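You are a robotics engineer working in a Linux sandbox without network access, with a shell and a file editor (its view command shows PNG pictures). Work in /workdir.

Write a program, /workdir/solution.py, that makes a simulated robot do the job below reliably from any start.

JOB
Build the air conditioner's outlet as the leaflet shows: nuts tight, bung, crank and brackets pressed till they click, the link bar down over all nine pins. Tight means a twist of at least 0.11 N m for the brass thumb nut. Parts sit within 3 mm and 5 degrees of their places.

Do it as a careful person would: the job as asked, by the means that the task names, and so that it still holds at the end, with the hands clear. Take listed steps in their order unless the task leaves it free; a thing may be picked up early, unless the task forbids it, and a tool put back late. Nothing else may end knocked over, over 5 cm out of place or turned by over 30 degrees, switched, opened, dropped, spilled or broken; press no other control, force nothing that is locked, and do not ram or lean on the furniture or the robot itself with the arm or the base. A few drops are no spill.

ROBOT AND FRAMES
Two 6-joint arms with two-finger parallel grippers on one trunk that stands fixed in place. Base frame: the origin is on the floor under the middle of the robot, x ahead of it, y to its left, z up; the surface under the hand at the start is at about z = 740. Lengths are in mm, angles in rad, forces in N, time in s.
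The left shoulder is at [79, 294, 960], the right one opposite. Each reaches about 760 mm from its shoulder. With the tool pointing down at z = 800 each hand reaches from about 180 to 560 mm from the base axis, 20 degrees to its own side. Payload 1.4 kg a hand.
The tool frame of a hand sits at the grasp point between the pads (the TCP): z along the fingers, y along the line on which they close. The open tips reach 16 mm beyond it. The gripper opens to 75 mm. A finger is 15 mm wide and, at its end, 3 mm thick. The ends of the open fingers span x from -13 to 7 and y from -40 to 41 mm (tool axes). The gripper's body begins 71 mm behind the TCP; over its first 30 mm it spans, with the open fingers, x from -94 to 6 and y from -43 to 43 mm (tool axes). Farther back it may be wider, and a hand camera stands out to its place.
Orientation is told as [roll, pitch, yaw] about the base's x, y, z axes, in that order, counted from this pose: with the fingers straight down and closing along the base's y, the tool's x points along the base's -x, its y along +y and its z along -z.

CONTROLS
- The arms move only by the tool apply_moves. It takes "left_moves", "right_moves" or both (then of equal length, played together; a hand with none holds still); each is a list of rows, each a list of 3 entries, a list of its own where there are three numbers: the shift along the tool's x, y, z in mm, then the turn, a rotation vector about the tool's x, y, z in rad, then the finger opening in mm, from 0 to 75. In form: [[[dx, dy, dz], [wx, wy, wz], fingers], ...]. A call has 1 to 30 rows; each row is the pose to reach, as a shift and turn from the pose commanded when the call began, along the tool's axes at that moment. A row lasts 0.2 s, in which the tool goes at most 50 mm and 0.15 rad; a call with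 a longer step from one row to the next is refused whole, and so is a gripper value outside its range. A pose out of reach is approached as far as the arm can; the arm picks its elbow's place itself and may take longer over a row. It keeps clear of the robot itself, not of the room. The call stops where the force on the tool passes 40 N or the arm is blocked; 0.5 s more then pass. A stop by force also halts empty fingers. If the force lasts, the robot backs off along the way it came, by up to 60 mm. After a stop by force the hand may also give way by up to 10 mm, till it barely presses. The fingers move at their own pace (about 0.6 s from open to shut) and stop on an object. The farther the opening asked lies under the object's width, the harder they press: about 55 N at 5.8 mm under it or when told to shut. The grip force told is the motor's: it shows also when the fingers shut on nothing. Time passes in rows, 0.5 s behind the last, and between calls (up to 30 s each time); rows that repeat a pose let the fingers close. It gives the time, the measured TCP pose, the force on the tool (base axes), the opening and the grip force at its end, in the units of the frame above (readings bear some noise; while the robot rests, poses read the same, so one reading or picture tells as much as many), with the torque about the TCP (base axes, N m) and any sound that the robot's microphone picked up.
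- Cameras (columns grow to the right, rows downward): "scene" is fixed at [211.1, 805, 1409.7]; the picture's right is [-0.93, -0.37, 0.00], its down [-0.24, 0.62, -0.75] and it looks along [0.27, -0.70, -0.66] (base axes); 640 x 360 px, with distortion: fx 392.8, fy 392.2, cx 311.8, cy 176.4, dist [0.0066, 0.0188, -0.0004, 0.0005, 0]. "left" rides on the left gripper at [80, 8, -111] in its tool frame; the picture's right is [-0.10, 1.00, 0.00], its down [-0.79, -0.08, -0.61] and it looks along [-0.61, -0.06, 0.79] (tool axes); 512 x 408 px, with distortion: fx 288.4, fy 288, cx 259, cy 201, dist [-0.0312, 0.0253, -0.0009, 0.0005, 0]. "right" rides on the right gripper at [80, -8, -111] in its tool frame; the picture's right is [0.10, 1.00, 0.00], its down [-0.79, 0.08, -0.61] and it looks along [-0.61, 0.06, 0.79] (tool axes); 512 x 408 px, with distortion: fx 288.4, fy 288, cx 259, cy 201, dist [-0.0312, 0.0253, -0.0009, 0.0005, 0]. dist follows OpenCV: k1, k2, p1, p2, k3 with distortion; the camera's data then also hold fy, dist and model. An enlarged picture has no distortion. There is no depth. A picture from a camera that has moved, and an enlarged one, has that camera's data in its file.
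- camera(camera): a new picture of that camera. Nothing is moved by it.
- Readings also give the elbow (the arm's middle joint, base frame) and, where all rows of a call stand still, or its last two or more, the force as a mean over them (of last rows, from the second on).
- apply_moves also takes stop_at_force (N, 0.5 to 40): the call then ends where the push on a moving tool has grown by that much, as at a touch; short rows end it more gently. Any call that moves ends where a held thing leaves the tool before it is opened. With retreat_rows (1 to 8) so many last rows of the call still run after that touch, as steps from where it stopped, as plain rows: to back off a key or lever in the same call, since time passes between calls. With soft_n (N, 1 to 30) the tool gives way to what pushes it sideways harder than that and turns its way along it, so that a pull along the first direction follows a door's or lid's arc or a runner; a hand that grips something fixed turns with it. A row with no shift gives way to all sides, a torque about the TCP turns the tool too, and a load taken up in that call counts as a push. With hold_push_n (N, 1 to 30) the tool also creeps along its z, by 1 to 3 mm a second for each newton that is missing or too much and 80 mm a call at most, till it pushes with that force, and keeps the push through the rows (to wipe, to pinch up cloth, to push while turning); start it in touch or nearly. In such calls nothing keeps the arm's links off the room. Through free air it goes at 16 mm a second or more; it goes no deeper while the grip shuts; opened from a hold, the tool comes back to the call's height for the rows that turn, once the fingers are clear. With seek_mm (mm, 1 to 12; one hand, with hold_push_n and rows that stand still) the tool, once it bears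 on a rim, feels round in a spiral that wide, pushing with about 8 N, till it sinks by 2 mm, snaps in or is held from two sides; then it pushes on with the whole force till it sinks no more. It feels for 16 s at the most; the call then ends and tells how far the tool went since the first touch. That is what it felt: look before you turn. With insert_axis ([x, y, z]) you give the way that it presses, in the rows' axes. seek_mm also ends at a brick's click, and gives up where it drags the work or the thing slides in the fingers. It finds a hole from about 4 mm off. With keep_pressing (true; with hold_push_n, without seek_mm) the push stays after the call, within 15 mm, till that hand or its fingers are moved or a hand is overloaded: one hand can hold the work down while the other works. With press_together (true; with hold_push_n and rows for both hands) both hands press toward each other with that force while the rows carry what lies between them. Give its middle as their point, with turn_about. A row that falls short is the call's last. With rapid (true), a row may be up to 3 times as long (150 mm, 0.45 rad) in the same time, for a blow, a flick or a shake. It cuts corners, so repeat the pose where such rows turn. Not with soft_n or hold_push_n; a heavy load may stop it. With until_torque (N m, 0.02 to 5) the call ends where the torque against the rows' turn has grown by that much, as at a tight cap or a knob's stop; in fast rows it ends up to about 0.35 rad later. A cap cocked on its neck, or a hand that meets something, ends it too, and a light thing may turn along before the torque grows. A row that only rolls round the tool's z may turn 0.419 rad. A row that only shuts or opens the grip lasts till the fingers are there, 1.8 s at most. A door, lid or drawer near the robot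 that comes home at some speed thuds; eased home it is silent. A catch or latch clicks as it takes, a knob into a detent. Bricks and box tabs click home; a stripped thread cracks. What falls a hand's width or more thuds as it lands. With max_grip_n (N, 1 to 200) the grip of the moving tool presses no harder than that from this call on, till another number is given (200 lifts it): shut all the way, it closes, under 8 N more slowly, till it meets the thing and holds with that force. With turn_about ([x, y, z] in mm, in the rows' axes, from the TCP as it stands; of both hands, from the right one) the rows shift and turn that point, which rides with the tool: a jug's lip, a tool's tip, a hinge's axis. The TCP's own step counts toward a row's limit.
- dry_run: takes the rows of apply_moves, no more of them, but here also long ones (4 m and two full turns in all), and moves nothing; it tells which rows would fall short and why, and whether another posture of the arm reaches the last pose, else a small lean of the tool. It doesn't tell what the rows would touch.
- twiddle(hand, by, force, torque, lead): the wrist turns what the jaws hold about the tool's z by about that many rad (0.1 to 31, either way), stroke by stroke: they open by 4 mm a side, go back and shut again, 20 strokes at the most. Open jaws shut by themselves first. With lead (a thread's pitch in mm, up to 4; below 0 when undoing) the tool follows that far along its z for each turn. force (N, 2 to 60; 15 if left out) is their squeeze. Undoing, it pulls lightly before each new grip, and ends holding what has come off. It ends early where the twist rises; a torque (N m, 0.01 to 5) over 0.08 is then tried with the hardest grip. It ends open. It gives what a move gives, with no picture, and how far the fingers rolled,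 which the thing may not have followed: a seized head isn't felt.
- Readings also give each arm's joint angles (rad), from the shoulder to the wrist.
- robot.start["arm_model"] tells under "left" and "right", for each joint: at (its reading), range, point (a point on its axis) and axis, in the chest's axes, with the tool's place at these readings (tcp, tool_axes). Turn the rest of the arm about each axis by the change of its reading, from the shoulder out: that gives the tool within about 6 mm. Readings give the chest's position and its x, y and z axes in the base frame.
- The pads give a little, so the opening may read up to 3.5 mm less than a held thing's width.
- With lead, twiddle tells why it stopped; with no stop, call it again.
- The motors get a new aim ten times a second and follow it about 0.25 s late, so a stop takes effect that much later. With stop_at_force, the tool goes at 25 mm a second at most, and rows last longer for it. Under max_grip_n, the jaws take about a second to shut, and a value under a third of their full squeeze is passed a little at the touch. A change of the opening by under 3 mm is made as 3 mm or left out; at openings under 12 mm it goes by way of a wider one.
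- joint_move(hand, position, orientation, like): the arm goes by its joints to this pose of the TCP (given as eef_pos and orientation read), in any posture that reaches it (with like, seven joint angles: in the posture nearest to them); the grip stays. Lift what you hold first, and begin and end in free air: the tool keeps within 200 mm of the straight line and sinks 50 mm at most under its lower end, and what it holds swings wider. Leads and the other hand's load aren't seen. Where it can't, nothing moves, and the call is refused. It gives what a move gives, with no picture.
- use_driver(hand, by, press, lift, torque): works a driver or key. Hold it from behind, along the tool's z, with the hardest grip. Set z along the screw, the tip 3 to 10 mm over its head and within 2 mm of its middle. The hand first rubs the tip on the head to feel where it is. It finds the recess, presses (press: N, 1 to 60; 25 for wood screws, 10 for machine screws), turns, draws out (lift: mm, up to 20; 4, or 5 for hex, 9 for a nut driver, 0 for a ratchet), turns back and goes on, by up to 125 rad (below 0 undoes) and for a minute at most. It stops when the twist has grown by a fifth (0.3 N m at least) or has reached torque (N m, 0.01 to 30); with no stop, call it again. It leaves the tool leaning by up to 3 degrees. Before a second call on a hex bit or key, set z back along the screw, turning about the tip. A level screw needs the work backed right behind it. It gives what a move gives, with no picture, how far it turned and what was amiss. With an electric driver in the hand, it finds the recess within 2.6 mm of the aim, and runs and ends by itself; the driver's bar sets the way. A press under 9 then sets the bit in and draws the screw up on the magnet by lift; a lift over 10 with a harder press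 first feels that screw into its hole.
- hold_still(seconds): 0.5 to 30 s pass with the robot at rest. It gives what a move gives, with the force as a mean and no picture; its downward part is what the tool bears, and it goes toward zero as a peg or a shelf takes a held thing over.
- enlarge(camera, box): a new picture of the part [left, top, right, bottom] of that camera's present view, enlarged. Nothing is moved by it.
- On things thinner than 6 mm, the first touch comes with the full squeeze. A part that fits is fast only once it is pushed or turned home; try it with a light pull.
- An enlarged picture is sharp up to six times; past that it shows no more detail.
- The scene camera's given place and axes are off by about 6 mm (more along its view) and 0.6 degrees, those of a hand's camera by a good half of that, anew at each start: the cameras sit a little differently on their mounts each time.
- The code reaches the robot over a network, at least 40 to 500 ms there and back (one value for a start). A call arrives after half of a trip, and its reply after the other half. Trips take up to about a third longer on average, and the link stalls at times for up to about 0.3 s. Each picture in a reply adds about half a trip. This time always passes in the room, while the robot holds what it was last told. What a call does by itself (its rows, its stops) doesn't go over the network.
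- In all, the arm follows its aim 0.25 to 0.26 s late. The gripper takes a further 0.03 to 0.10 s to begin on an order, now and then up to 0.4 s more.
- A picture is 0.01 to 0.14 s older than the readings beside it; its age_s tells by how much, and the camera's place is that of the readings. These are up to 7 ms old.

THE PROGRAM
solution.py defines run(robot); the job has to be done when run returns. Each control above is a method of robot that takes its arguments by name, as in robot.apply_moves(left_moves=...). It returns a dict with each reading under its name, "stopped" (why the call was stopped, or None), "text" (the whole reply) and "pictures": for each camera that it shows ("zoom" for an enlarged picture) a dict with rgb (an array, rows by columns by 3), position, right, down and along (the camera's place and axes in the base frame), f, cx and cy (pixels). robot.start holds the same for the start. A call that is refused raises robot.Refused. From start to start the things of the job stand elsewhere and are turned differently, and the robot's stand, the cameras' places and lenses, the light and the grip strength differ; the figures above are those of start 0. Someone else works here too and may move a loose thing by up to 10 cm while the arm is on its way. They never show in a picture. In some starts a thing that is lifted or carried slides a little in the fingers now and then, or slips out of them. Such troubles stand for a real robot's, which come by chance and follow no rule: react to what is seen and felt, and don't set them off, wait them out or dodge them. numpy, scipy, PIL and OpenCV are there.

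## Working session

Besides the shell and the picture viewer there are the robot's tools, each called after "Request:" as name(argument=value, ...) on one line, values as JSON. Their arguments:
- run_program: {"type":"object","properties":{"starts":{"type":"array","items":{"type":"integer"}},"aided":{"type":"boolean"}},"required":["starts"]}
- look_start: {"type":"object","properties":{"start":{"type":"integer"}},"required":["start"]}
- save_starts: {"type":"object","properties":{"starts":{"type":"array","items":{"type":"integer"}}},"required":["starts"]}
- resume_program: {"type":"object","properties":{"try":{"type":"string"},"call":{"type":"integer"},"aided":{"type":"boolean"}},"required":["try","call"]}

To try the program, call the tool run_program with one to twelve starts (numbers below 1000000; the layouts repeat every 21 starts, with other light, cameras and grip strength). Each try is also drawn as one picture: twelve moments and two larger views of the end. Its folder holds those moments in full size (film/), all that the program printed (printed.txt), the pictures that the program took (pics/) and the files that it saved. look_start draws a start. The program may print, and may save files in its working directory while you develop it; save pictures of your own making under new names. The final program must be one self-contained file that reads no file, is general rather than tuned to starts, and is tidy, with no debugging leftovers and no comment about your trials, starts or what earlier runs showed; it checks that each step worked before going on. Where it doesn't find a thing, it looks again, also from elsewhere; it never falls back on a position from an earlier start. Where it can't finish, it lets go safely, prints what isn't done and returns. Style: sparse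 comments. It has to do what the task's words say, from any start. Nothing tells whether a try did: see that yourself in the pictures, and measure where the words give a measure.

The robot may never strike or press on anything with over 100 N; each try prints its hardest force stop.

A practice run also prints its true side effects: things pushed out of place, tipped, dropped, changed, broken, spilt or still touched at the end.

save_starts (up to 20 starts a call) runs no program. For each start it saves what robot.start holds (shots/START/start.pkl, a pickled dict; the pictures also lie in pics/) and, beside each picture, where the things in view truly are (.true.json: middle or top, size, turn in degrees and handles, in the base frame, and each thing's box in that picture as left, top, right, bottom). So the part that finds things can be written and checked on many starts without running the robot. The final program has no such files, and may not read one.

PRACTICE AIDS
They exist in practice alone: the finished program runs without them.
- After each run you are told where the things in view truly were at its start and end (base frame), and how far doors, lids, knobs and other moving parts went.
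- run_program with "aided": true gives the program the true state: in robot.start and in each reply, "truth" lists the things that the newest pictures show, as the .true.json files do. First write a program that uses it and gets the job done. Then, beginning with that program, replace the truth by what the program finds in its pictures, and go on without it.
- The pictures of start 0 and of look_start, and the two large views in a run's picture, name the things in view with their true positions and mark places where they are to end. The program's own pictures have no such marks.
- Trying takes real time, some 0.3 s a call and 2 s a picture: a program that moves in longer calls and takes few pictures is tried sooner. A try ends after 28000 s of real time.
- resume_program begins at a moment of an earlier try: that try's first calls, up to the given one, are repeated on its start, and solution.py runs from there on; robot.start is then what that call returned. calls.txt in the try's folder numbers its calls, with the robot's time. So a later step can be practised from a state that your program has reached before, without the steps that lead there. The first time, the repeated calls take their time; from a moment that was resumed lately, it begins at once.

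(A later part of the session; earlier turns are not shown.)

```bash
cd /workdir; ls; wc -l src/*.py
```

```text
build.sh
cal.py
cal1.pkl
cal2.py
cal3.py
cal4.py
cover.py
dev.py
finger.pkl
lastpics.py
lg.sh
m_base.py
m_base2.py
m_finger.py
m_finger2.py
m_more.py
m_more2.py
m_more3.py
m_parts.py
mk.sh
mock.py
mont.py
obs.pkl
off.py
pics
refit.py
runs
shots
solution.py
src
src_021
src_022
src_023
src_024
src_024b
src_025
src_026
src_before_025
start0
t_a4.py
t_belief.py
t_bench.py
t_col.py
t_col2.py
t_dark.py
t_e.py
t_far.py
t_fing.py
t_id.py
t_margin.py
t_mine.py
t_plan.py
t_prior.py
t_prior2.py
t_prior3.py
t_rest.py
t_scene.py
t_show.py
t_sv.py
t_v.py
t_w.py
t_why.py
truth.py
v
   168 src/arm.py
   227 src/belief.py
   100 src/dbg.py
    59 src/e1.py
   658 src/job.py
   176 src/kin.py
   192 src/parts.py
   530 src/plan.py
   443 src/scene.py
   340 src/see.py
    29 src/x0.py
    24 src/x1.py
    18 src/x10.py
    53 src/x11.py
    17 src/x2.py
    37 src/x3.py
    17 src/x4.py
    24 src/x5.py
    15 src/x6.py
    24 src/x7.py
    22 src/x8.py
    41 src/x9.py
    46 src/xl.py
    73 src/xs.py
  3333 total
```

```bash
cd /workdir; cat src/plan.py
```

```text
# ---------------------------------------------------------------- room for the gripper

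def skin(rings, step):
    """Points on the sides of a solid."""
    pts = []
    for a, b in zip(rings, rings[1:]):
        for t in np.linspace(0, 1, int(np.linalg.norm(b - a, axis=1).max() / step) + 2):
            ring = a + (b - a) * t
            for p, q in zip(ring, np.roll(ring, -1, 0)):
                pts += list(np.linspace(p, q, int(np.linalg.norm(q - p) / step) + 1, endpoint=False))
    return np.array(pts)


def gripper_cloud():
    """Points on the shut gripper, the side that each opens to, and the grade of berth that it needs."""
    groups = [(skin(s, (4, 7, 12)[i % 3]), 1 - 2 * (i // 3), i % 3) for i, s in enumerate(finger_solids(0))]
    bulk = [block(-96, 8, -46, 46, -92, -52), block(-96, 8, -1, 1, -53, -52), block(-75, -13, -30, 30, -195, -92),
            [level(oblong(62, 86, -22, 22), -103), level(oblong(66, 98, -22, 22), -122), level(oblong(40, 80, -22, 22), -150)],
            block(0, 60, -8, 8, -128, -116)]
    groups += [(skin(s, 15), 0, 2) for s in bulk]
    return (np.vstack([g[0] for g in groups]).astype(np.float32),
            *(np.concatenate([np.full(len(g[0]), g[k]) for g in groups]) for k in (1, 2)))


CLOUD, CLOUD_SIDE, CLOUD_GRADE = gripper_cloud()
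BERTHS = ((1, 0.8), (3, 2.5), (6, 7), (14, 22), (26, 28))


class Relief:
    """The height of what stands at each place, grown by each berth (sideways, upwards)."""

    def __init__(self, things, low=(-100, -760), high=(1020, 820), floor=TABLE, extra=None):
        self.low = vec(*low)
        self.height = np.full(tuple(np.subtract(high, low)), floor, np.float32)
        for shape, T, grow in things:
            for rings, (normals, offsets) in zip(shape.solids, shape.hulls):
                normals = normals @ T[:3, :3].T
                self.add(apply(T, np.vstack(rings)), normals, offsets + normals @ T[:3, 3], grow)
            if shape.well is not None:
                cv2.fillConvexPoly(self.height, np.int32((apply(T, shape.well)[:, :2] - self.low)[:, ::-1] * 16), TABLE + 4, shift=4)
        if extra is not None:
            self.height = np.maximum(self.height, extra(self))
        grown, maps, last = self.height, [], 0
        for aside, above in BERTHS:
            grown, last = cv2.dilate(grown, disc(aside - last)), aside
            maps.append(grown + above)
        self.maps = np.array(maps)

    def add(self, corners, normals, offsets, grow):
        at = np.clip(np.floor(corners[:, :2].min(0) - self.low - grow - 1), 0, None).astype(int)
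        to = np.clip(np.ceil(corners[:, :2].max(0) - self.low + grow + 2), 0, None).astype(int)
        part = self.height[at[0]:to[0], at[1]:to[1]]
        if part.size:
            mask = np.zeros(part.shape, np.uint8)
            cv2.fillConvexPoly(mask, cv2.convexHull(np.int32((corners[:, :2] - self.low - at)[:, ::-1] * 16)), 1, shift=4)
            top, roofs = np.full(part.shape, -1e4, np.float32), normals[:, 2] > 0.3
            planes = (offsets[roofs] - (np.argwhere(mask) + self.low + at) @ normals[roofs, :2].T) / normals[roofs, 2]
            top[mask > 0] = planes.min(1, initial=corners[:, 2].max())
            np.maximum(part, cv2.dilate(top, disc(grow)), part)

    def cells(self, pts):
        i = np.clip((pts[..., :2] - (self.low - 0.5).astype(np.float32)).astype(np.int32), 0, np.array(self.height.shape) - 1)
        return i[..., 0], i[..., 1]

    def over(self, pts, grade):
        """How far the lowest of the points lies over its berth."""
        return (pts[..., 2] - self.maps[(grade,) + self.cells(pts)]).min(-1)

    def room(self, Ts, openings, more=0, least=0):
        """The same for the gripper at each of the tool poses."""
        out = np.zeros(len(Ts))
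        grade = np.clip(CLOUD_GRADE + more, least, len(BERTHS) - 1)
        for i in range(0, len(Ts), 500):
            T = Ts[i:i + 500].astype(np.float32)
            half = (np.broadcast_to(openings, len(Ts))[i:i + 500, None, None] * CLOUD_SIDE[:, None] / 2).astype(np.float32)
            out[i:i + 500] = self.over(CLOUD @ T[:, :3, :3].transpose(0, 2, 1) + T[:, None, :3, 3] + half * T[:, None, :3, 1], grade)
        return out


# ---------------------------------------------------------------- grips

ALL_ROUND = range(0, 180, 15)
STANDING, LYING = np.eye(4), rot_y(math.pi / 2)
NUT_GRIP, NUT_OPENING = 9.8, 29.0
PADS = (((0, 0, 8.5), 0.0), ((1, 0, 12.5), 0.3), ((3, 0, 14), 0.8))
# Where a part can be held: the point between the pads, about how wide it is there,
# the headings of the closing line in the given axes, and a cost.
HOLDS = {
    BUNG: [((0, 0, 13.5), 17, STANDING, [90], 0), ((0, 0, 15), 17, STANDING, [90], 0.3)],
    NUT: [((0, 0, NUT_GRIP), 19.8, STANDING, [90], 0)],
    MOTOR: [((0, 0, z), 28.2, STANDING, range(60, 121, 10), c) for z, c in ((11, 0), (15.5, 0.6))] +
           [((0, 0, 27.5), 5, STANDING, ALL_ROUND, 2)],
    CRANK: [((0, 0, z), 13, STANDING, (0, 30, 60, 84, 96, 120, 150), 0) for z in (13, 17, 21, 29)] + [((0, 0, 17.5), 35, LYING, [0], 2)] +
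           [((x, 7.55, 32), 28.1, STANDING, [90], 1.2 + abs(x) / 3) for x in (-1, 0, 1)],
    BRACKET: [((x, 0, z), 30, STANDING, [90], abs(x) / 5) for x in (-2, 0, 2) for z in (19, 28)] +
             [((0, y, z), 11.8, STANDING, [0], c) for y, z, c in ((0, 18, 0), (10, 28, 0.5), (-10, 28, 0.5))] +
             [((x, y * s, z), w, LYING, [90 + a * s for a in angles], 2) for x in (-1.5, 1.5) for s in (1, -1)
              for y, z, w, angles in ((0, 22.6, 38.5, (30, 40)), (2.6, 18.2, 41.5, (53, 63)), (7, 17.5, 35, (90,)))],
    VANE: [((0, y, z), 2.5, STANDING, [0], abs(y) / 30) for y, z in ((2, 46), (-3, 42), (-8, 40), (-13, 38), (-18, 35), (11, 42), (15, 36))] +
          [((0, 17, z), 4.4, STANDING, ALL_ROUND, 7) for z in (60, 62.3)] +
          [((0, -1.7, z), 46.2, STANDING, [90], 1.5) for z in (25, 35)] + [((0, 0, 4.5), 7.8, STANDING, range(0, 180, 30), 3)],
    BAR: [((x, 0, z), w, STANDING, [a], c + abs(x) / 45) for x in (-111.5, -31.5, 48.5)
          for z, w, a, c in ((6, 13.9, 90, 0), (9, 23.4, 0, 0.6), (10, 23.4, 0, 1))],
    LOUVRE: [((x, 0, 1), 42, STANDING, [90], abs(x) / 40) for x in range(-100, 101, 5)],
    BASE: [((x, RAIL_Y, 11), 22, STANDING, [90], abs(x) / 100) for x in range(-165, 100, 40)] +
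          [((x, 61.8, 15), 3.2, STANDING, [90], 0.5 + abs(x) / 100) for x in range(-165, 100, 40)] +
          [((x, y, 11), 18, STANDING, [0], 2.5) for x, y in SOCKETS]}
SPARES = (14.0, 9.0, 6.0, 4.5)
# How far over its seat a part may be when the fingers open.
LEFT_AT = {BUNG: -1.5, MOTOR: 1.5, NUT: 5.0, CRANK: -1.0, VANE: 1.0, BAR: 1.0, BRACKET: -1.5, LOUVRE: 1.0}


class Grips:
    """Every way to hold a kind of part, as tool poses in the part's axes."""

    def __init__(self, kind):
        self.kind, self._clear = kind, {}
        rows = []
        for centre, nominal, axes, headings, cost in HOLDS[kind]:
            pts = kind.shape.points[np.linalg.norm(kind.shape.points - centre, axis=1) < 130]
            for yaw in [a - 90 + flip for a in headings for flip in (0, 180)[:2 if kind.turn == 360 else 1]]:
                for pitch in sorted({*range(-180, 180, 10), -135, -45, 45, 55, 65, 135}) if kind in SMALL else range(-50, 51, 5):
                    for pad, extra in PADS:
                        G = pose(centre) @ axes @ aimed((0, 0, 0), yaw, pitch) @ pose(-vec(*pad))
                        local = apply(inv(G), pts)
                        near = local[np.abs(local[:, 1]) < nominal / 2 + 25]
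                        low, high = self.shut(near)
                        if abs(high - low - nominal) < 1.2:
                            extra += 1.5 * any(abs(np.ptp(self.shut(near - 2 * way)) - nominal) > 1.2 for way in (UP, -G[2, :3]))
                            G = G @ shift(y=(low + high) / 2)
                            span = 2 * np.abs(local[:, 1] - (low + high) / 2).max()
                            rows.append((G, high - low, span, apply(G, pad), cost + extra))
        self.G, self.width, self.span, self.centre, self.cost = map(np.array, zip(*rows))

    @staticmethod
    def shut(pts):
        """Where the two pads meet these points, if they do so well inside their rims and nothing else is met."""
        x, y, z = pts.T
        depth = (-54, -33, -11.4, 16)
        rim = np.minimum(np.minimum(16 - z, 7 - x), (x - np.interp(z, depth, (-96, -49, -26, -5.5))) * 0.8)
        pad = (rim > 1.2) & (z > -11)
        if not pad.any():
            return 0, 0
        low, high = y[pad].min(), y[pad].max()
        out = np.maximum(low - y, y - high)
        met = (rim > -0.6) & (z > -95) & (out > np.interp(z, (-50, -49, -33, -11.4), (-99, 3, 2, 0.5)))
        return (0, 0) if met.any() else (low, high)

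    def clear(self, T):
        """For each grip, the width that the fingers must open past to come down over the part at T; inf if none will do."""
        key = tuple(np.round(T[2, :3], 2))
        if key not in self._clear:
            R = pose(R=T[:3, :3])
            Ts, clear = R @ self.G, np.full(len(self.G), np.inf)
            own = Relief([(self.kind.shape, R, 0)], (-240, -240), (240, 240), -1000)
            for widths in (self.width, self.span):
                k = np.flatnonzero((Ts[:, 2, 2] < -0.3) & (np.abs(Ts[:, 2, 1]) < 0.45) & (clear == np.inf) & (widths < 62))
                k = k[own.room(Ts[k], widths[k] + SPARES[2]) > 0]
                clear[k] = widths[k]
            self._clear[key] = clear
        return self._clear[key]


def upright(kind, T):
    """A round part's pose, spun so that its x leans up as far as it can."""
    return T @ rot_z(math.atan2(T[2, 1], T[2, 0])) if kind.turn == 0 and abs(T[2, 2]) < 0.95 else T


def likenesses(kind):
    return [rot_z(a * DEG) for a in range(0, 360, kind.turn or 15)]


Site = collections.namedtuple('Site', 'T anchor entry cost')
Leg = collections.namedtuple('Leg', 'hand G width centre site onto cost first_clear last_clear index')


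class Planner:
    """Finds grips, places to change the grip at, and ways through the air."""

    def __init__(self, scene):
        self.scene, self.belief, self.grips, self.shunned = scene, scene.belief, functools.lru_cache(Grips), []
        feet = Shape([rod(64, 800, 1400, root(hand)[:2]) for hand in SIDE], step=500)
        self.body = Relief([(BEAM, np.eye(4), 0), (feet, np.eye(4), 0)], high=(200, 820), floor=0)

    def relief(self, but=None):
        things = [(BEAM, np.eye(4), 0)]
        for t in sorted(self.scene.standing(but), key=lambda t: t.kind not in BOARDS):
            known = t.seat is not None or t in self.belief.things
            things.append((t.kind.shape, t.T, 8 if t.kind is LEAFLET else 0 if known else 4))
        return Relief(things, extra=self.strange)

    def spread(self, relief, grid):
        """A map on the scene's coarse grid, brought to the relief's."""
        M = np.array([[CELL, 0, GRID_Y[0] - relief.low[1]], [0, CELL, GRID_X[0] - relief.low[0]]])
        return cv2.warpAffine(grid.astype(np.uint8), M, relief.height.shape[::-1]) > 0

    def strange(self, relief):
        """Things that are no part of the job are given a hand's width."""
        return TABLE + np.float32(45) * self.spread(relief, self.scene.strange)

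    def postures(self, hand, Ts):
        x = self.belief.x[self.belief.part(hand)]
        return joints(hand, inv(about(root(hand), x[Belief.ROOT])) @ Ts) - x[:6]

    def reach(self, hand, Ts, rise=45):
        return np.minimum(slack(self.postures(hand, Ts)), slack(self.postures(hand, raised(Ts, rise))))

    def allowed(self, hand, Ts, openings):
        """Whether the robot, which goes by its own readings, takes these poses to be clear of its body."""
        ok = Ts[:, 0, 3] > 340
        k = np.flatnonzero(~ok)
        if len(k):
            read = np.array([forward(hand, q) for q in self.postures(hand, Ts[k])])
            ok[k] = self.body.room(read, np.broadcast_to(openings, len(Ts))[k], least=2) > 0
        return ok

    def price(self, relief, hand, Ts, widths, clears, weight=1.0):
        """What it costs to hold something with each of these tool poses; inf where it can't be done."""
        ease = self.reach(hand, Ts)
        cost = weight * (np.arccos(np.clip(-Ts[:, 2, 2], -1, 1)) / 0.75) ** 2 + np.interp(ease, (0.045, 0.1, 0.17), (2.3, 0.6, 0))
        cost[ease < 0.045] = np.inf
        for openings, more, fine in ((clears + SPARES[3], 0, np.inf), (widths, 0, np.inf), (clears + SPARES[2], 0, 1.0),
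                                     (clears + SPARES[0], 0, 0.5), (clears + SPARES[1], 1, 0.7)):
            k = np.flatnonzero(cost < np.inf)
            cost[k[relief.room(Ts[k], openings[k], more) < 0]] += fine
        k = np.flatnonzero(cost < np.inf)
        cost[k[~self.allowed(hand, Ts[k], clears[k] + SPARES[0])]] = np.inf
        return cost

    def prices(self, relief, kind, T, only=None, weight=1.0):
        """For each hand and grip, the price with the part at T and which likeness of it has that."""
        grips, like = self.grips(kind), np.array(likenesses(kind))
        cost = np.full((len(SIDE), len(grips.G), len(like)), np.inf)
        clears = np.array([grips.clear(T @ S) for S in like]).T
        for h, hand in enumerate(SIDE):
            g, s = np.nonzero((clears < np.inf) & (True if only is None else only[h][:, None]))
            if len(g) and shoulder_distance(hand, T[:3, 3]) < 800:
                cost[h, g, s] = self.price(relief, hand, T @ like[s] @ grips.G[g], grips.width[g], clears[g, s], weight)
        return cost.min(2), cost.argmin(2)

    def possible(self, arm, T):
        """Whether the tool can go there with what it holds."""
        return self.reach(arm.hand, T[None], 20)[0] > 0.005 and self.relief().room(T[None], arm.grip_width)[0] > -3.5

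    def opening(self, thing, T, clear):
        """How wide the fingers may open around the part with the tool at T."""
        relief = self.relief(thing)
        return min(clear + next((s for s in SPARES if relief.room(T[None], clear + s)[0] > 0), SPARES[-1]), 75)

    def way(self, arm, goal, opening):
        """Postures that lead up, across and down to the goal."""
        relief, hand, widest = self.relief(), arm.hand, max(opening, arm.width)

        def room(Ts):
            over = relief.room(Ts, widest, 4)
            if arm.held:
                load = apply(arm.held.T, arm.held.kind.shape.points[::5])
                over = np.minimum(over, relief.over(load @ Ts[:, :3, :3].transpose(0, 2, 1) + Ts[:, None, :3, 3], 4))
            return over

        def within(q):
            return np.clip(q, Q_LOW + 0.035, Q_HIGH - 0.035)

        ends = np.array([arm.pose(), goal])
        up, down = ([within(joints(hand, arm.aim(raised(T, rise)))) for rise in np.linspace(0, need, math.ceil(need / 25) + 1)]
                    for T, need in zip(ends, np.clip(-room(ends), 0, 150)))
        best = None
        for back, out in ((0, 0), (0.1, 0), (0, 0.25), (0.2, 0), (0.1, 0.45), (0.35, 0), (0.3, 0.45), (0.5, 0)):
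< truncated lines 271-292 >
...allowed(hand, Ts[ok], 85)
        rays = Ts[:, :3, :3] @ eye + Ts[:, :3, 3] - p
        cost += 2 * (relief.over(p + rays[:, None] * np.linspace(0.2, 1, 25)[:, None], 3) < -22)
        chosen = []
        for i in np.flatnonzero(ok)[np.argsort(cost[ok])]:
            chosen += [i] * all(unit(rays[i]) @ unit(rays[j]) < 0.92 for j in chosen)
        return list(Ts[chosen[:4]])

    def pull(self, thing, moves):
        """The hand, the pose of its shut fingertips on the thing, and the first of the moves that they can make with it."""
        relief, without, middle = self.relief(), self.relief(thing), thing.middle()
        tips = CLOUD[(CLOUD[:, 2] > 10) & (CLOUD_GRADE == 0)]
        turns = [aimed((0, 0, 0), yaw, pitch, roll) for yaw in range(-180, 180, 15)
                 for pitch in (-30, -15, 0, 15, 30, 40, 48, 55) for roll in (0, -25, 25, -40, 40, -52, 52)]
        turns = np.array([pose(-min(apply(R, tips), key=lambda p: p[2])) @ R for R in turns if tilt(R) < 62 * DEG])
        options = []
        for aside in level(np.vstack([(0, 0), circle(0.42 * thing.kind.radius, 8)]), 0):
            cells = relief.cells(middle + aside + level(circle(2, 6), 0))
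            top = relief.height[cells]
            if np.ptp(top) < 1.5 and (top > without.height[cells] + 2).all():
                Ts = shift(*(middle + aside)[:2], top.max() + 1.5) @ turns
                for hand in SIDE:
                    cost = self.price(relief, hand, Ts, np.zeros(len(Ts)), np.full(len(Ts), -SPARES[3]))
                    options += [(cost[i], hand, Ts[i], aside) for i in np.argsort(cost)[:20] if cost[i] < np.inf]
        for move in moves:
            def askew(aside):
                return np.linalg.norm(aside - unit(move) * max(aside @ unit(move), 0)) / 8

            for _, hand, T, _ in sorted(options, key=lambda o: o[0] + askew(o[3])):
                Ts = np.array([pose(move * share) @ T for share in (0.25, 0.5, 0.75, 1)])
                if self.reach(hand, Ts).min() > 0.03 and without.room(Ts, 0).min() > 0:
                    return hand, T, move

    def grippable(self, thing, T):
        return self.prices(self.relief(thing), thing.kind, upright(thing.kind, T))[0].min() < np.inf

    def shifts(self, thing):
        """Moves over free ground that start a part on its way to where it is easier to grip, the best first."""
        relief, kind, options = self.relief(thing), thing.kind, []
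        pts = apply(thing.T, kind.shape.points[::3])
        pts = pts[pts[:, 2] > pts[:, 2].min() + 3.5]
        steps = level(np.vstack([circle(far, 12) for far in (25, 50, 80)]), 0)
        ways, seen = [[]], set()
        for _ in range(3):
            ways, starts = [], ways * (not options)
            for way, step in [(way, step) for way in starts for step in steps]:
                move = sum(way, step)
                p, cell = thing.middle() + move, tuple(np.round(move / 30))
                swept = np.vstack([pts + move - step * share for share in (0, 0.2, 0.4, 0.6)])
                if way and cell in seen or relief.over(swept, 0) <= 0 or self.scene.inside(p) < 35:
                    continue
                seen.add(cell)
                ways.append(way + [step])
                cost = self.prices(relief, kind, pose(move) @ upright(kind, thing.T))[0]
                far = shoulder_distance(nearest_hand(p), p)
                if cost.min() < np.inf or 580 < far < shoulder_distance(nearest_hand(p), p - move) - 15:
                    ease = np.log1p(np.isfinite(cost).sum()) - min(cost.min(), 20)
                    options.append((np.linalg.norm(move) / 60 + far / 150 - ease, ways[-1][0]))
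        return [move for _, move in sorted(options, key=lambda o: o[0])]

    @contextlib.contextmanager
    def drawn_in(self, far):
        """The scene as it would be with the base that much nearer, and the rack pushed along by it."""
        scene = self.scene
        with self.belief.trial():
            scene.base.T = shift(-far) @ scene.base.T
            for rack in scene.all(RACK):
                push = max(RACK.high[1] + BASE.high[1] - abs(apply(inv(scene.base.T), rack.middle())[1]), 0)
                for thing in [rack] + scene.loose(BAR) + scene.loose(LOUVRE):
                    thing.T = shift(-push * (far > 0)) @ thing.T
            yield

    def shortfall(self, thing, goal, margin=0, dearest=np.inf):
        """By how much the base lies too far away for the part to be put in its place."""
        for far in range(0, 150, 6):
            with self.drawn_in(far - margin):
                if thing.kind not in SMALL and self.grippable(thing, thing.T):
                    leg = self.leg(thing, goal)
                    served = leg and leg.cost < dearest
                else:
                    served = self.grippable(thing, raised(self.world(goal), LEFT_AT[thing.kind]))
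            if served:
                return far
        return 0

    def late_shortfall(self, spare):
        """The same for the long parts, which ask most of the arms' reach; up to spare mm are given for an easier grip."""
        scene, things, far = self.scene, self.scene.things, [0]
        for i, task in enumerate(TASKS):
            if task.kind not in SMALL:
                fitted = [Thing(t.kind, seat=t.seat) for t in TASKS[:i]]
                scene.things = [t for t in things if all(t.kind is not f.kind for f in fitted)] + fitted
                for thing in scene.loose(task.kind):
                    goal = Site(task.seat, scene.base, task.entry, 0)
                    far += [self.shortfall(thing, goal, 6), spare and min(self.shortfall(thing, goal, 6, 8), spare)]
        scene.things = things
        return max(far)

    def haul(self, far):
        """The hand and the grip with which the base is best slid that much nearer."""
        base, grips = self.scene.base, self.grips(BASE)
        cost = grips.cost
        for share in (0, 1):
            with self.drawn_in(share * far):
                cost = cost + self.prices(self.relief(base), BASE, base.T)[0]
        h, g = np.unravel_index(cost.argmin(), cost.shape)
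        return (list(SIDE)[h], grips.G[g], grips.width[g]) if cost[h, g] < np.inf else None

    def stroke(self, nut, centre):
        """The hand, pitch, pad point and the two yaws of the longest clockwise stroke about centre."""
        relief, yaws, best = self.relief(nut), np.arange(-360, 360, 5), (0, None)
        for hand in [h for h in SIDE if shoulder_distance(h, centre) < 760]:
            for pitch in range(0, 51, 5):
                for pad, extra in PADS:
                    Ts = np.array([aimed(centre, yaw, pitch) @ pose(-vec(*pad)) for yaw in yaws[:72]])
                    ok = self.reach(hand, Ts, 25) > 0.07
                    ok[ok] = relief.room(Ts[ok], NUT_OPENING) > 0
                    edges = np.flatnonzero(np.diff(np.concatenate([[0], ok, ok, [0]]))).reshape(-1, 2)
                    for first, end in edges:
                        worth = min(yaws[end - 1] - yaws[first], 180) - 1.5 * pitch - 30 * extra + 200
                        if worth > best[0] and end - first > 5:
                            middle, half = (yaws[end - 1] + yaws[first]) / 2, min(yaws[end - 1] - yaws[first], 180) / 2
                            best = worth, (hand, pitch, vec(*pad), middle + half, middle - half)
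        return best[1]

    def clearings(self, relief, radius):
        """Flat, free spots before each arm and between them."""
        height = relief.height
        edge = cv2.dilate(height, disc(1)) > cv2.erode(height, disc(1)) + 0.3
        inland = cv2.erode(self.scene.table().astype(np.uint8), disc(36 / CELL)) > 0
        fit_for = self.spread(relief, self.scene.bare & inland) & (height == TABLE)
        for thing in self.scene.things:
            if thing.kind in BOARDS:
                fit_for |= np.abs(height - thing.T[2, 3] - BOARDS[thing.kind]) < 0.4
                for x, y, r, _ in HOLLOWS.get(thing.kind, ()):
                    i, j = relief.cells(apply(thing.T, (x, y, 0)))
                    edge[i - r:i + r, j - r:j + r] = True
        free = cv2.distanceTransform((fit_for & ~edge).astype(np.uint8), cv2.DIST_L2, 3)
        away = cv2.distanceTransform((height < TABLE + 24).astype(np.uint8), cv2.DIST_L2, 3)
        cells = np.argwhere((free > radius)[::4, ::4]) * 4
        worth = np.minimum(free, radius + 15)[tuple(cells.T)] + 0.5 * np.minimum(away, 110)[tuple(cells.T)]
        spots = []
        for wish in [(x, y * s) for x, y in ((330, 300), (450, 300), (330, 70), (450, 70)) for s in (1, -1)] * bool(len(cells)):
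            i, j = cells[(worth - 0.4 * np.linalg.norm(cells + relief.low - wish, axis=1)).argmax()]
            spot = vec(*(relief.low + (i, j)), height[i, j])
            spots += [spot] * all(np.linalg.norm(spot - s) > 40 for s in spots)
        return spots

    def sites(self, relief, kind, T, spare_seats):
        """Where a part that lies at T could be set down to be taken anew."""
        sites = []
        yaws = [rot_z(a * DEG) for a in range(0, 360, 30)]
        if kind is VANE:
            holes = [(b, shift(x, y, 5)) for b in self.scene.all(VANE_BLOCK) for x, y in VANE_NESTS]
            for anchor, at in holes + [(self.scene.base, seat) for seat in spare_seats]:
                sites += [Site(at @ yaw, anchor, 10, 0.5) for yaw in yaws]
        if kind is BRACKET:
            sites += [Site(shift(115, y, 4.7) @ rot_z(math.pi / 2), b, 10.3, 0.3) for b in self.scene.all(PARTS_BLOCK) for y in (-25, 25)]
        rests = kind.rests[:{CRANK: 3, BRACKET: 2, MOTOR: 1, BUNG: 2, NUT: 2, VANE: 3}.get(kind, 0)]
        if not kind.turn:
            # A round part that is let go a little aslant rights itself.
            rests = rests + [kind.set_down(rot_y(10 * DEG))]
        level = pose(R=upright(kind, T)[:3, :3])
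        if kind in SMALL and level[2, 2] < 0.7 and all(np.linalg.norm(level[2, :3] - r[2, :3]) > 0.15 for r in rests):
            rests = rests + [kind.set_down(level)]
        for spot in self.clearings(relief, 0.6 * kind.radius + 4) if rests else ():
            for rest in rests:
                stands = rest[2, 2] > 0.99
                fee = ({VANE: 9, BRACKET: 2} if stands else {BUNG: 3, NUT: 3, VANE: 3}).get(kind, 0.5)
                sites += [Site(pose(spot) @ yaw @ rest, None, 0, fee)
                          for yaw in yaws[:(kind.turn // 30 or 1) if stands else None]]
        pts = kind.shape.points[::3]
        return [s for s in sites for p in [apply(self.world(s), pts)]
                if relief.over(p[p[:, 2] > p[:, 2].min() + s.entry + 3.5], 1) > 0]

    def home(self, thing):
        """The site at which the part lies now."""
        board = next((t for t, inside in self.scene.beneath(thing.middle()) if inside > 0), None)
        if board is None or board.kind is RACK:
            return Site(thing.T, None, 0, 0)
        depth = TABLE + BOARDS[board.kind] - apply(thing.T, thing.kind.shape.corners)[:, 2].min()
        return Site(inv(board.T) @ thing.T, board, depth * (depth > 5 and thing.T[2, 2] > 0.98), 0)

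    def refuges(self, arm, leg, home, spare_seats):
        """Legs to where the held part can be left the way up that it was; the best hole first, if that is better than any flat place."""
        thing, relief, was = arm.held, self.relief(), self.world(home)
        kind, options = thing.kind, []
        home = home._replace(cost=9 * (kind is VANE and not home.entry and was[2, 2] > 0.9) - 0.5)
        for site in [home] + self.sites(relief, kind, was, spare_seats):
            T = self.world(site)
            ontos = np.array([S for S in likenesses(kind) if (T @ S)[2, :3] @ was[2, :3] > 0.95])
            if len(ontos):
                widths = np.full(len(ontos), leg.width)
                cost = self.price(relief, arm.hand, T @ ontos @ inv(thing.T), widths, widths - leg.width + leg.first_clear)
                cost += site.cost + shoulder_distance(nearest_hand(T[:3, 3]), T[:3, 3]) / 100
                options.append(leg._replace(site=site, onto=ontos[cost.argmin()], cost=min(cost.min(), 50 + site.cost), last_clear=leg.first_clear))
        options = sorted((o for o in options if o.cost < 40 or o.site is home), key=lambda o: o.cost)
        return options[:1] + [o for o in options[1:] if not o.site.entry][:1]

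    @staticmethod
    def world(site):
        return site.T if site.anchor is None else site.anchor.T @ site.T

    def shun(self, leg):
        """A grip that has failed, and those much like it, cost more from now on."""
        self.shunned.append(leg.index)

    def leg(self, thing, goal, spare_seats=(), detours=True, give=0.0):
        """The first pick and place of the cheapest way to bring the part to the goal.

        With give, the fingertips may come to rest on what lies around the part, that much short of their grip."""
        kind, relief = thing.kind, self.relief(thing)
        grips, like = self.grips(kind), likenesses(kind)
        now, end = upright(kind, thing.T), self.world(goal)
        relief.maps[0] -= give
        first, first_like = self.prices(relief, kind, now)
        relief.maps[0] += give
        last, last_like = self.prices(relief, kind, raised(end, LEFT_AT[kind]), weight=4.0 if kind in CLICKING else 2.0)
        last += 2 * grips.cost * (kind in CLICKING)
        carry = grips.cost + 2.5 + np.zeros((len(SIDE), 1))
        for h, g in self.shunned:
            carry[h] += 0.8 * (np.abs(grips.G - grips.G[g])[:, :3, :3].max((1, 2)) < 0.1)
        total, sites, there = [first + carry + last], [goal], [last_like]
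        if total[0].min() > 9 and detours and first.min() < np.inf and last.min() < np.inf:
            between = self.sites(relief, kind, now, spare_seats)
            for only in (np.isfinite(first) | np.isfinite(last), None):
                if between and min(t.min() for t in total) > (9 if only is not None else 18):
                    cost, which = map(np.array, zip(*[self.prices(relief, kind, self.world(s), only) for s in between]))
                    fee = np.array([s.cost + sum(gap(self.world(s), T)[0] for T in (now, end)) / 700 for s in between])[:, None, None]
                    onward = (cost + carry + last).min((1, 2), keepdims=True) + fee
                    for _ in range(2 * (only is None)):
                        onward = np.minimum(onward, (cost + carry + (cost + onward).min(0)).min((1, 2), keepdims=True) + fee)
                    total, sites, there = total + list(first + carry + cost + onward), sites + between, there + list(which)
        s, h, g = np.unravel_index(np.argmin(total), np.shape(total))
        if total[s][h, g] == np.inf:
            return None
        S, onto = inv(thing.T) @ now @ like[first_like[h, g]], like[there[s][h, g]]
        return Leg(list(SIDE)[h], S @ grips.G[g], grips.width[g], apply(S, grips.centre[g]), sites[s], onto @ inv(S),
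                   total[s][h, g], grips.clear(thing.T @ S)[g], grips.clear(self.world(sites[s]) @ onto)[g], (h, g))
```

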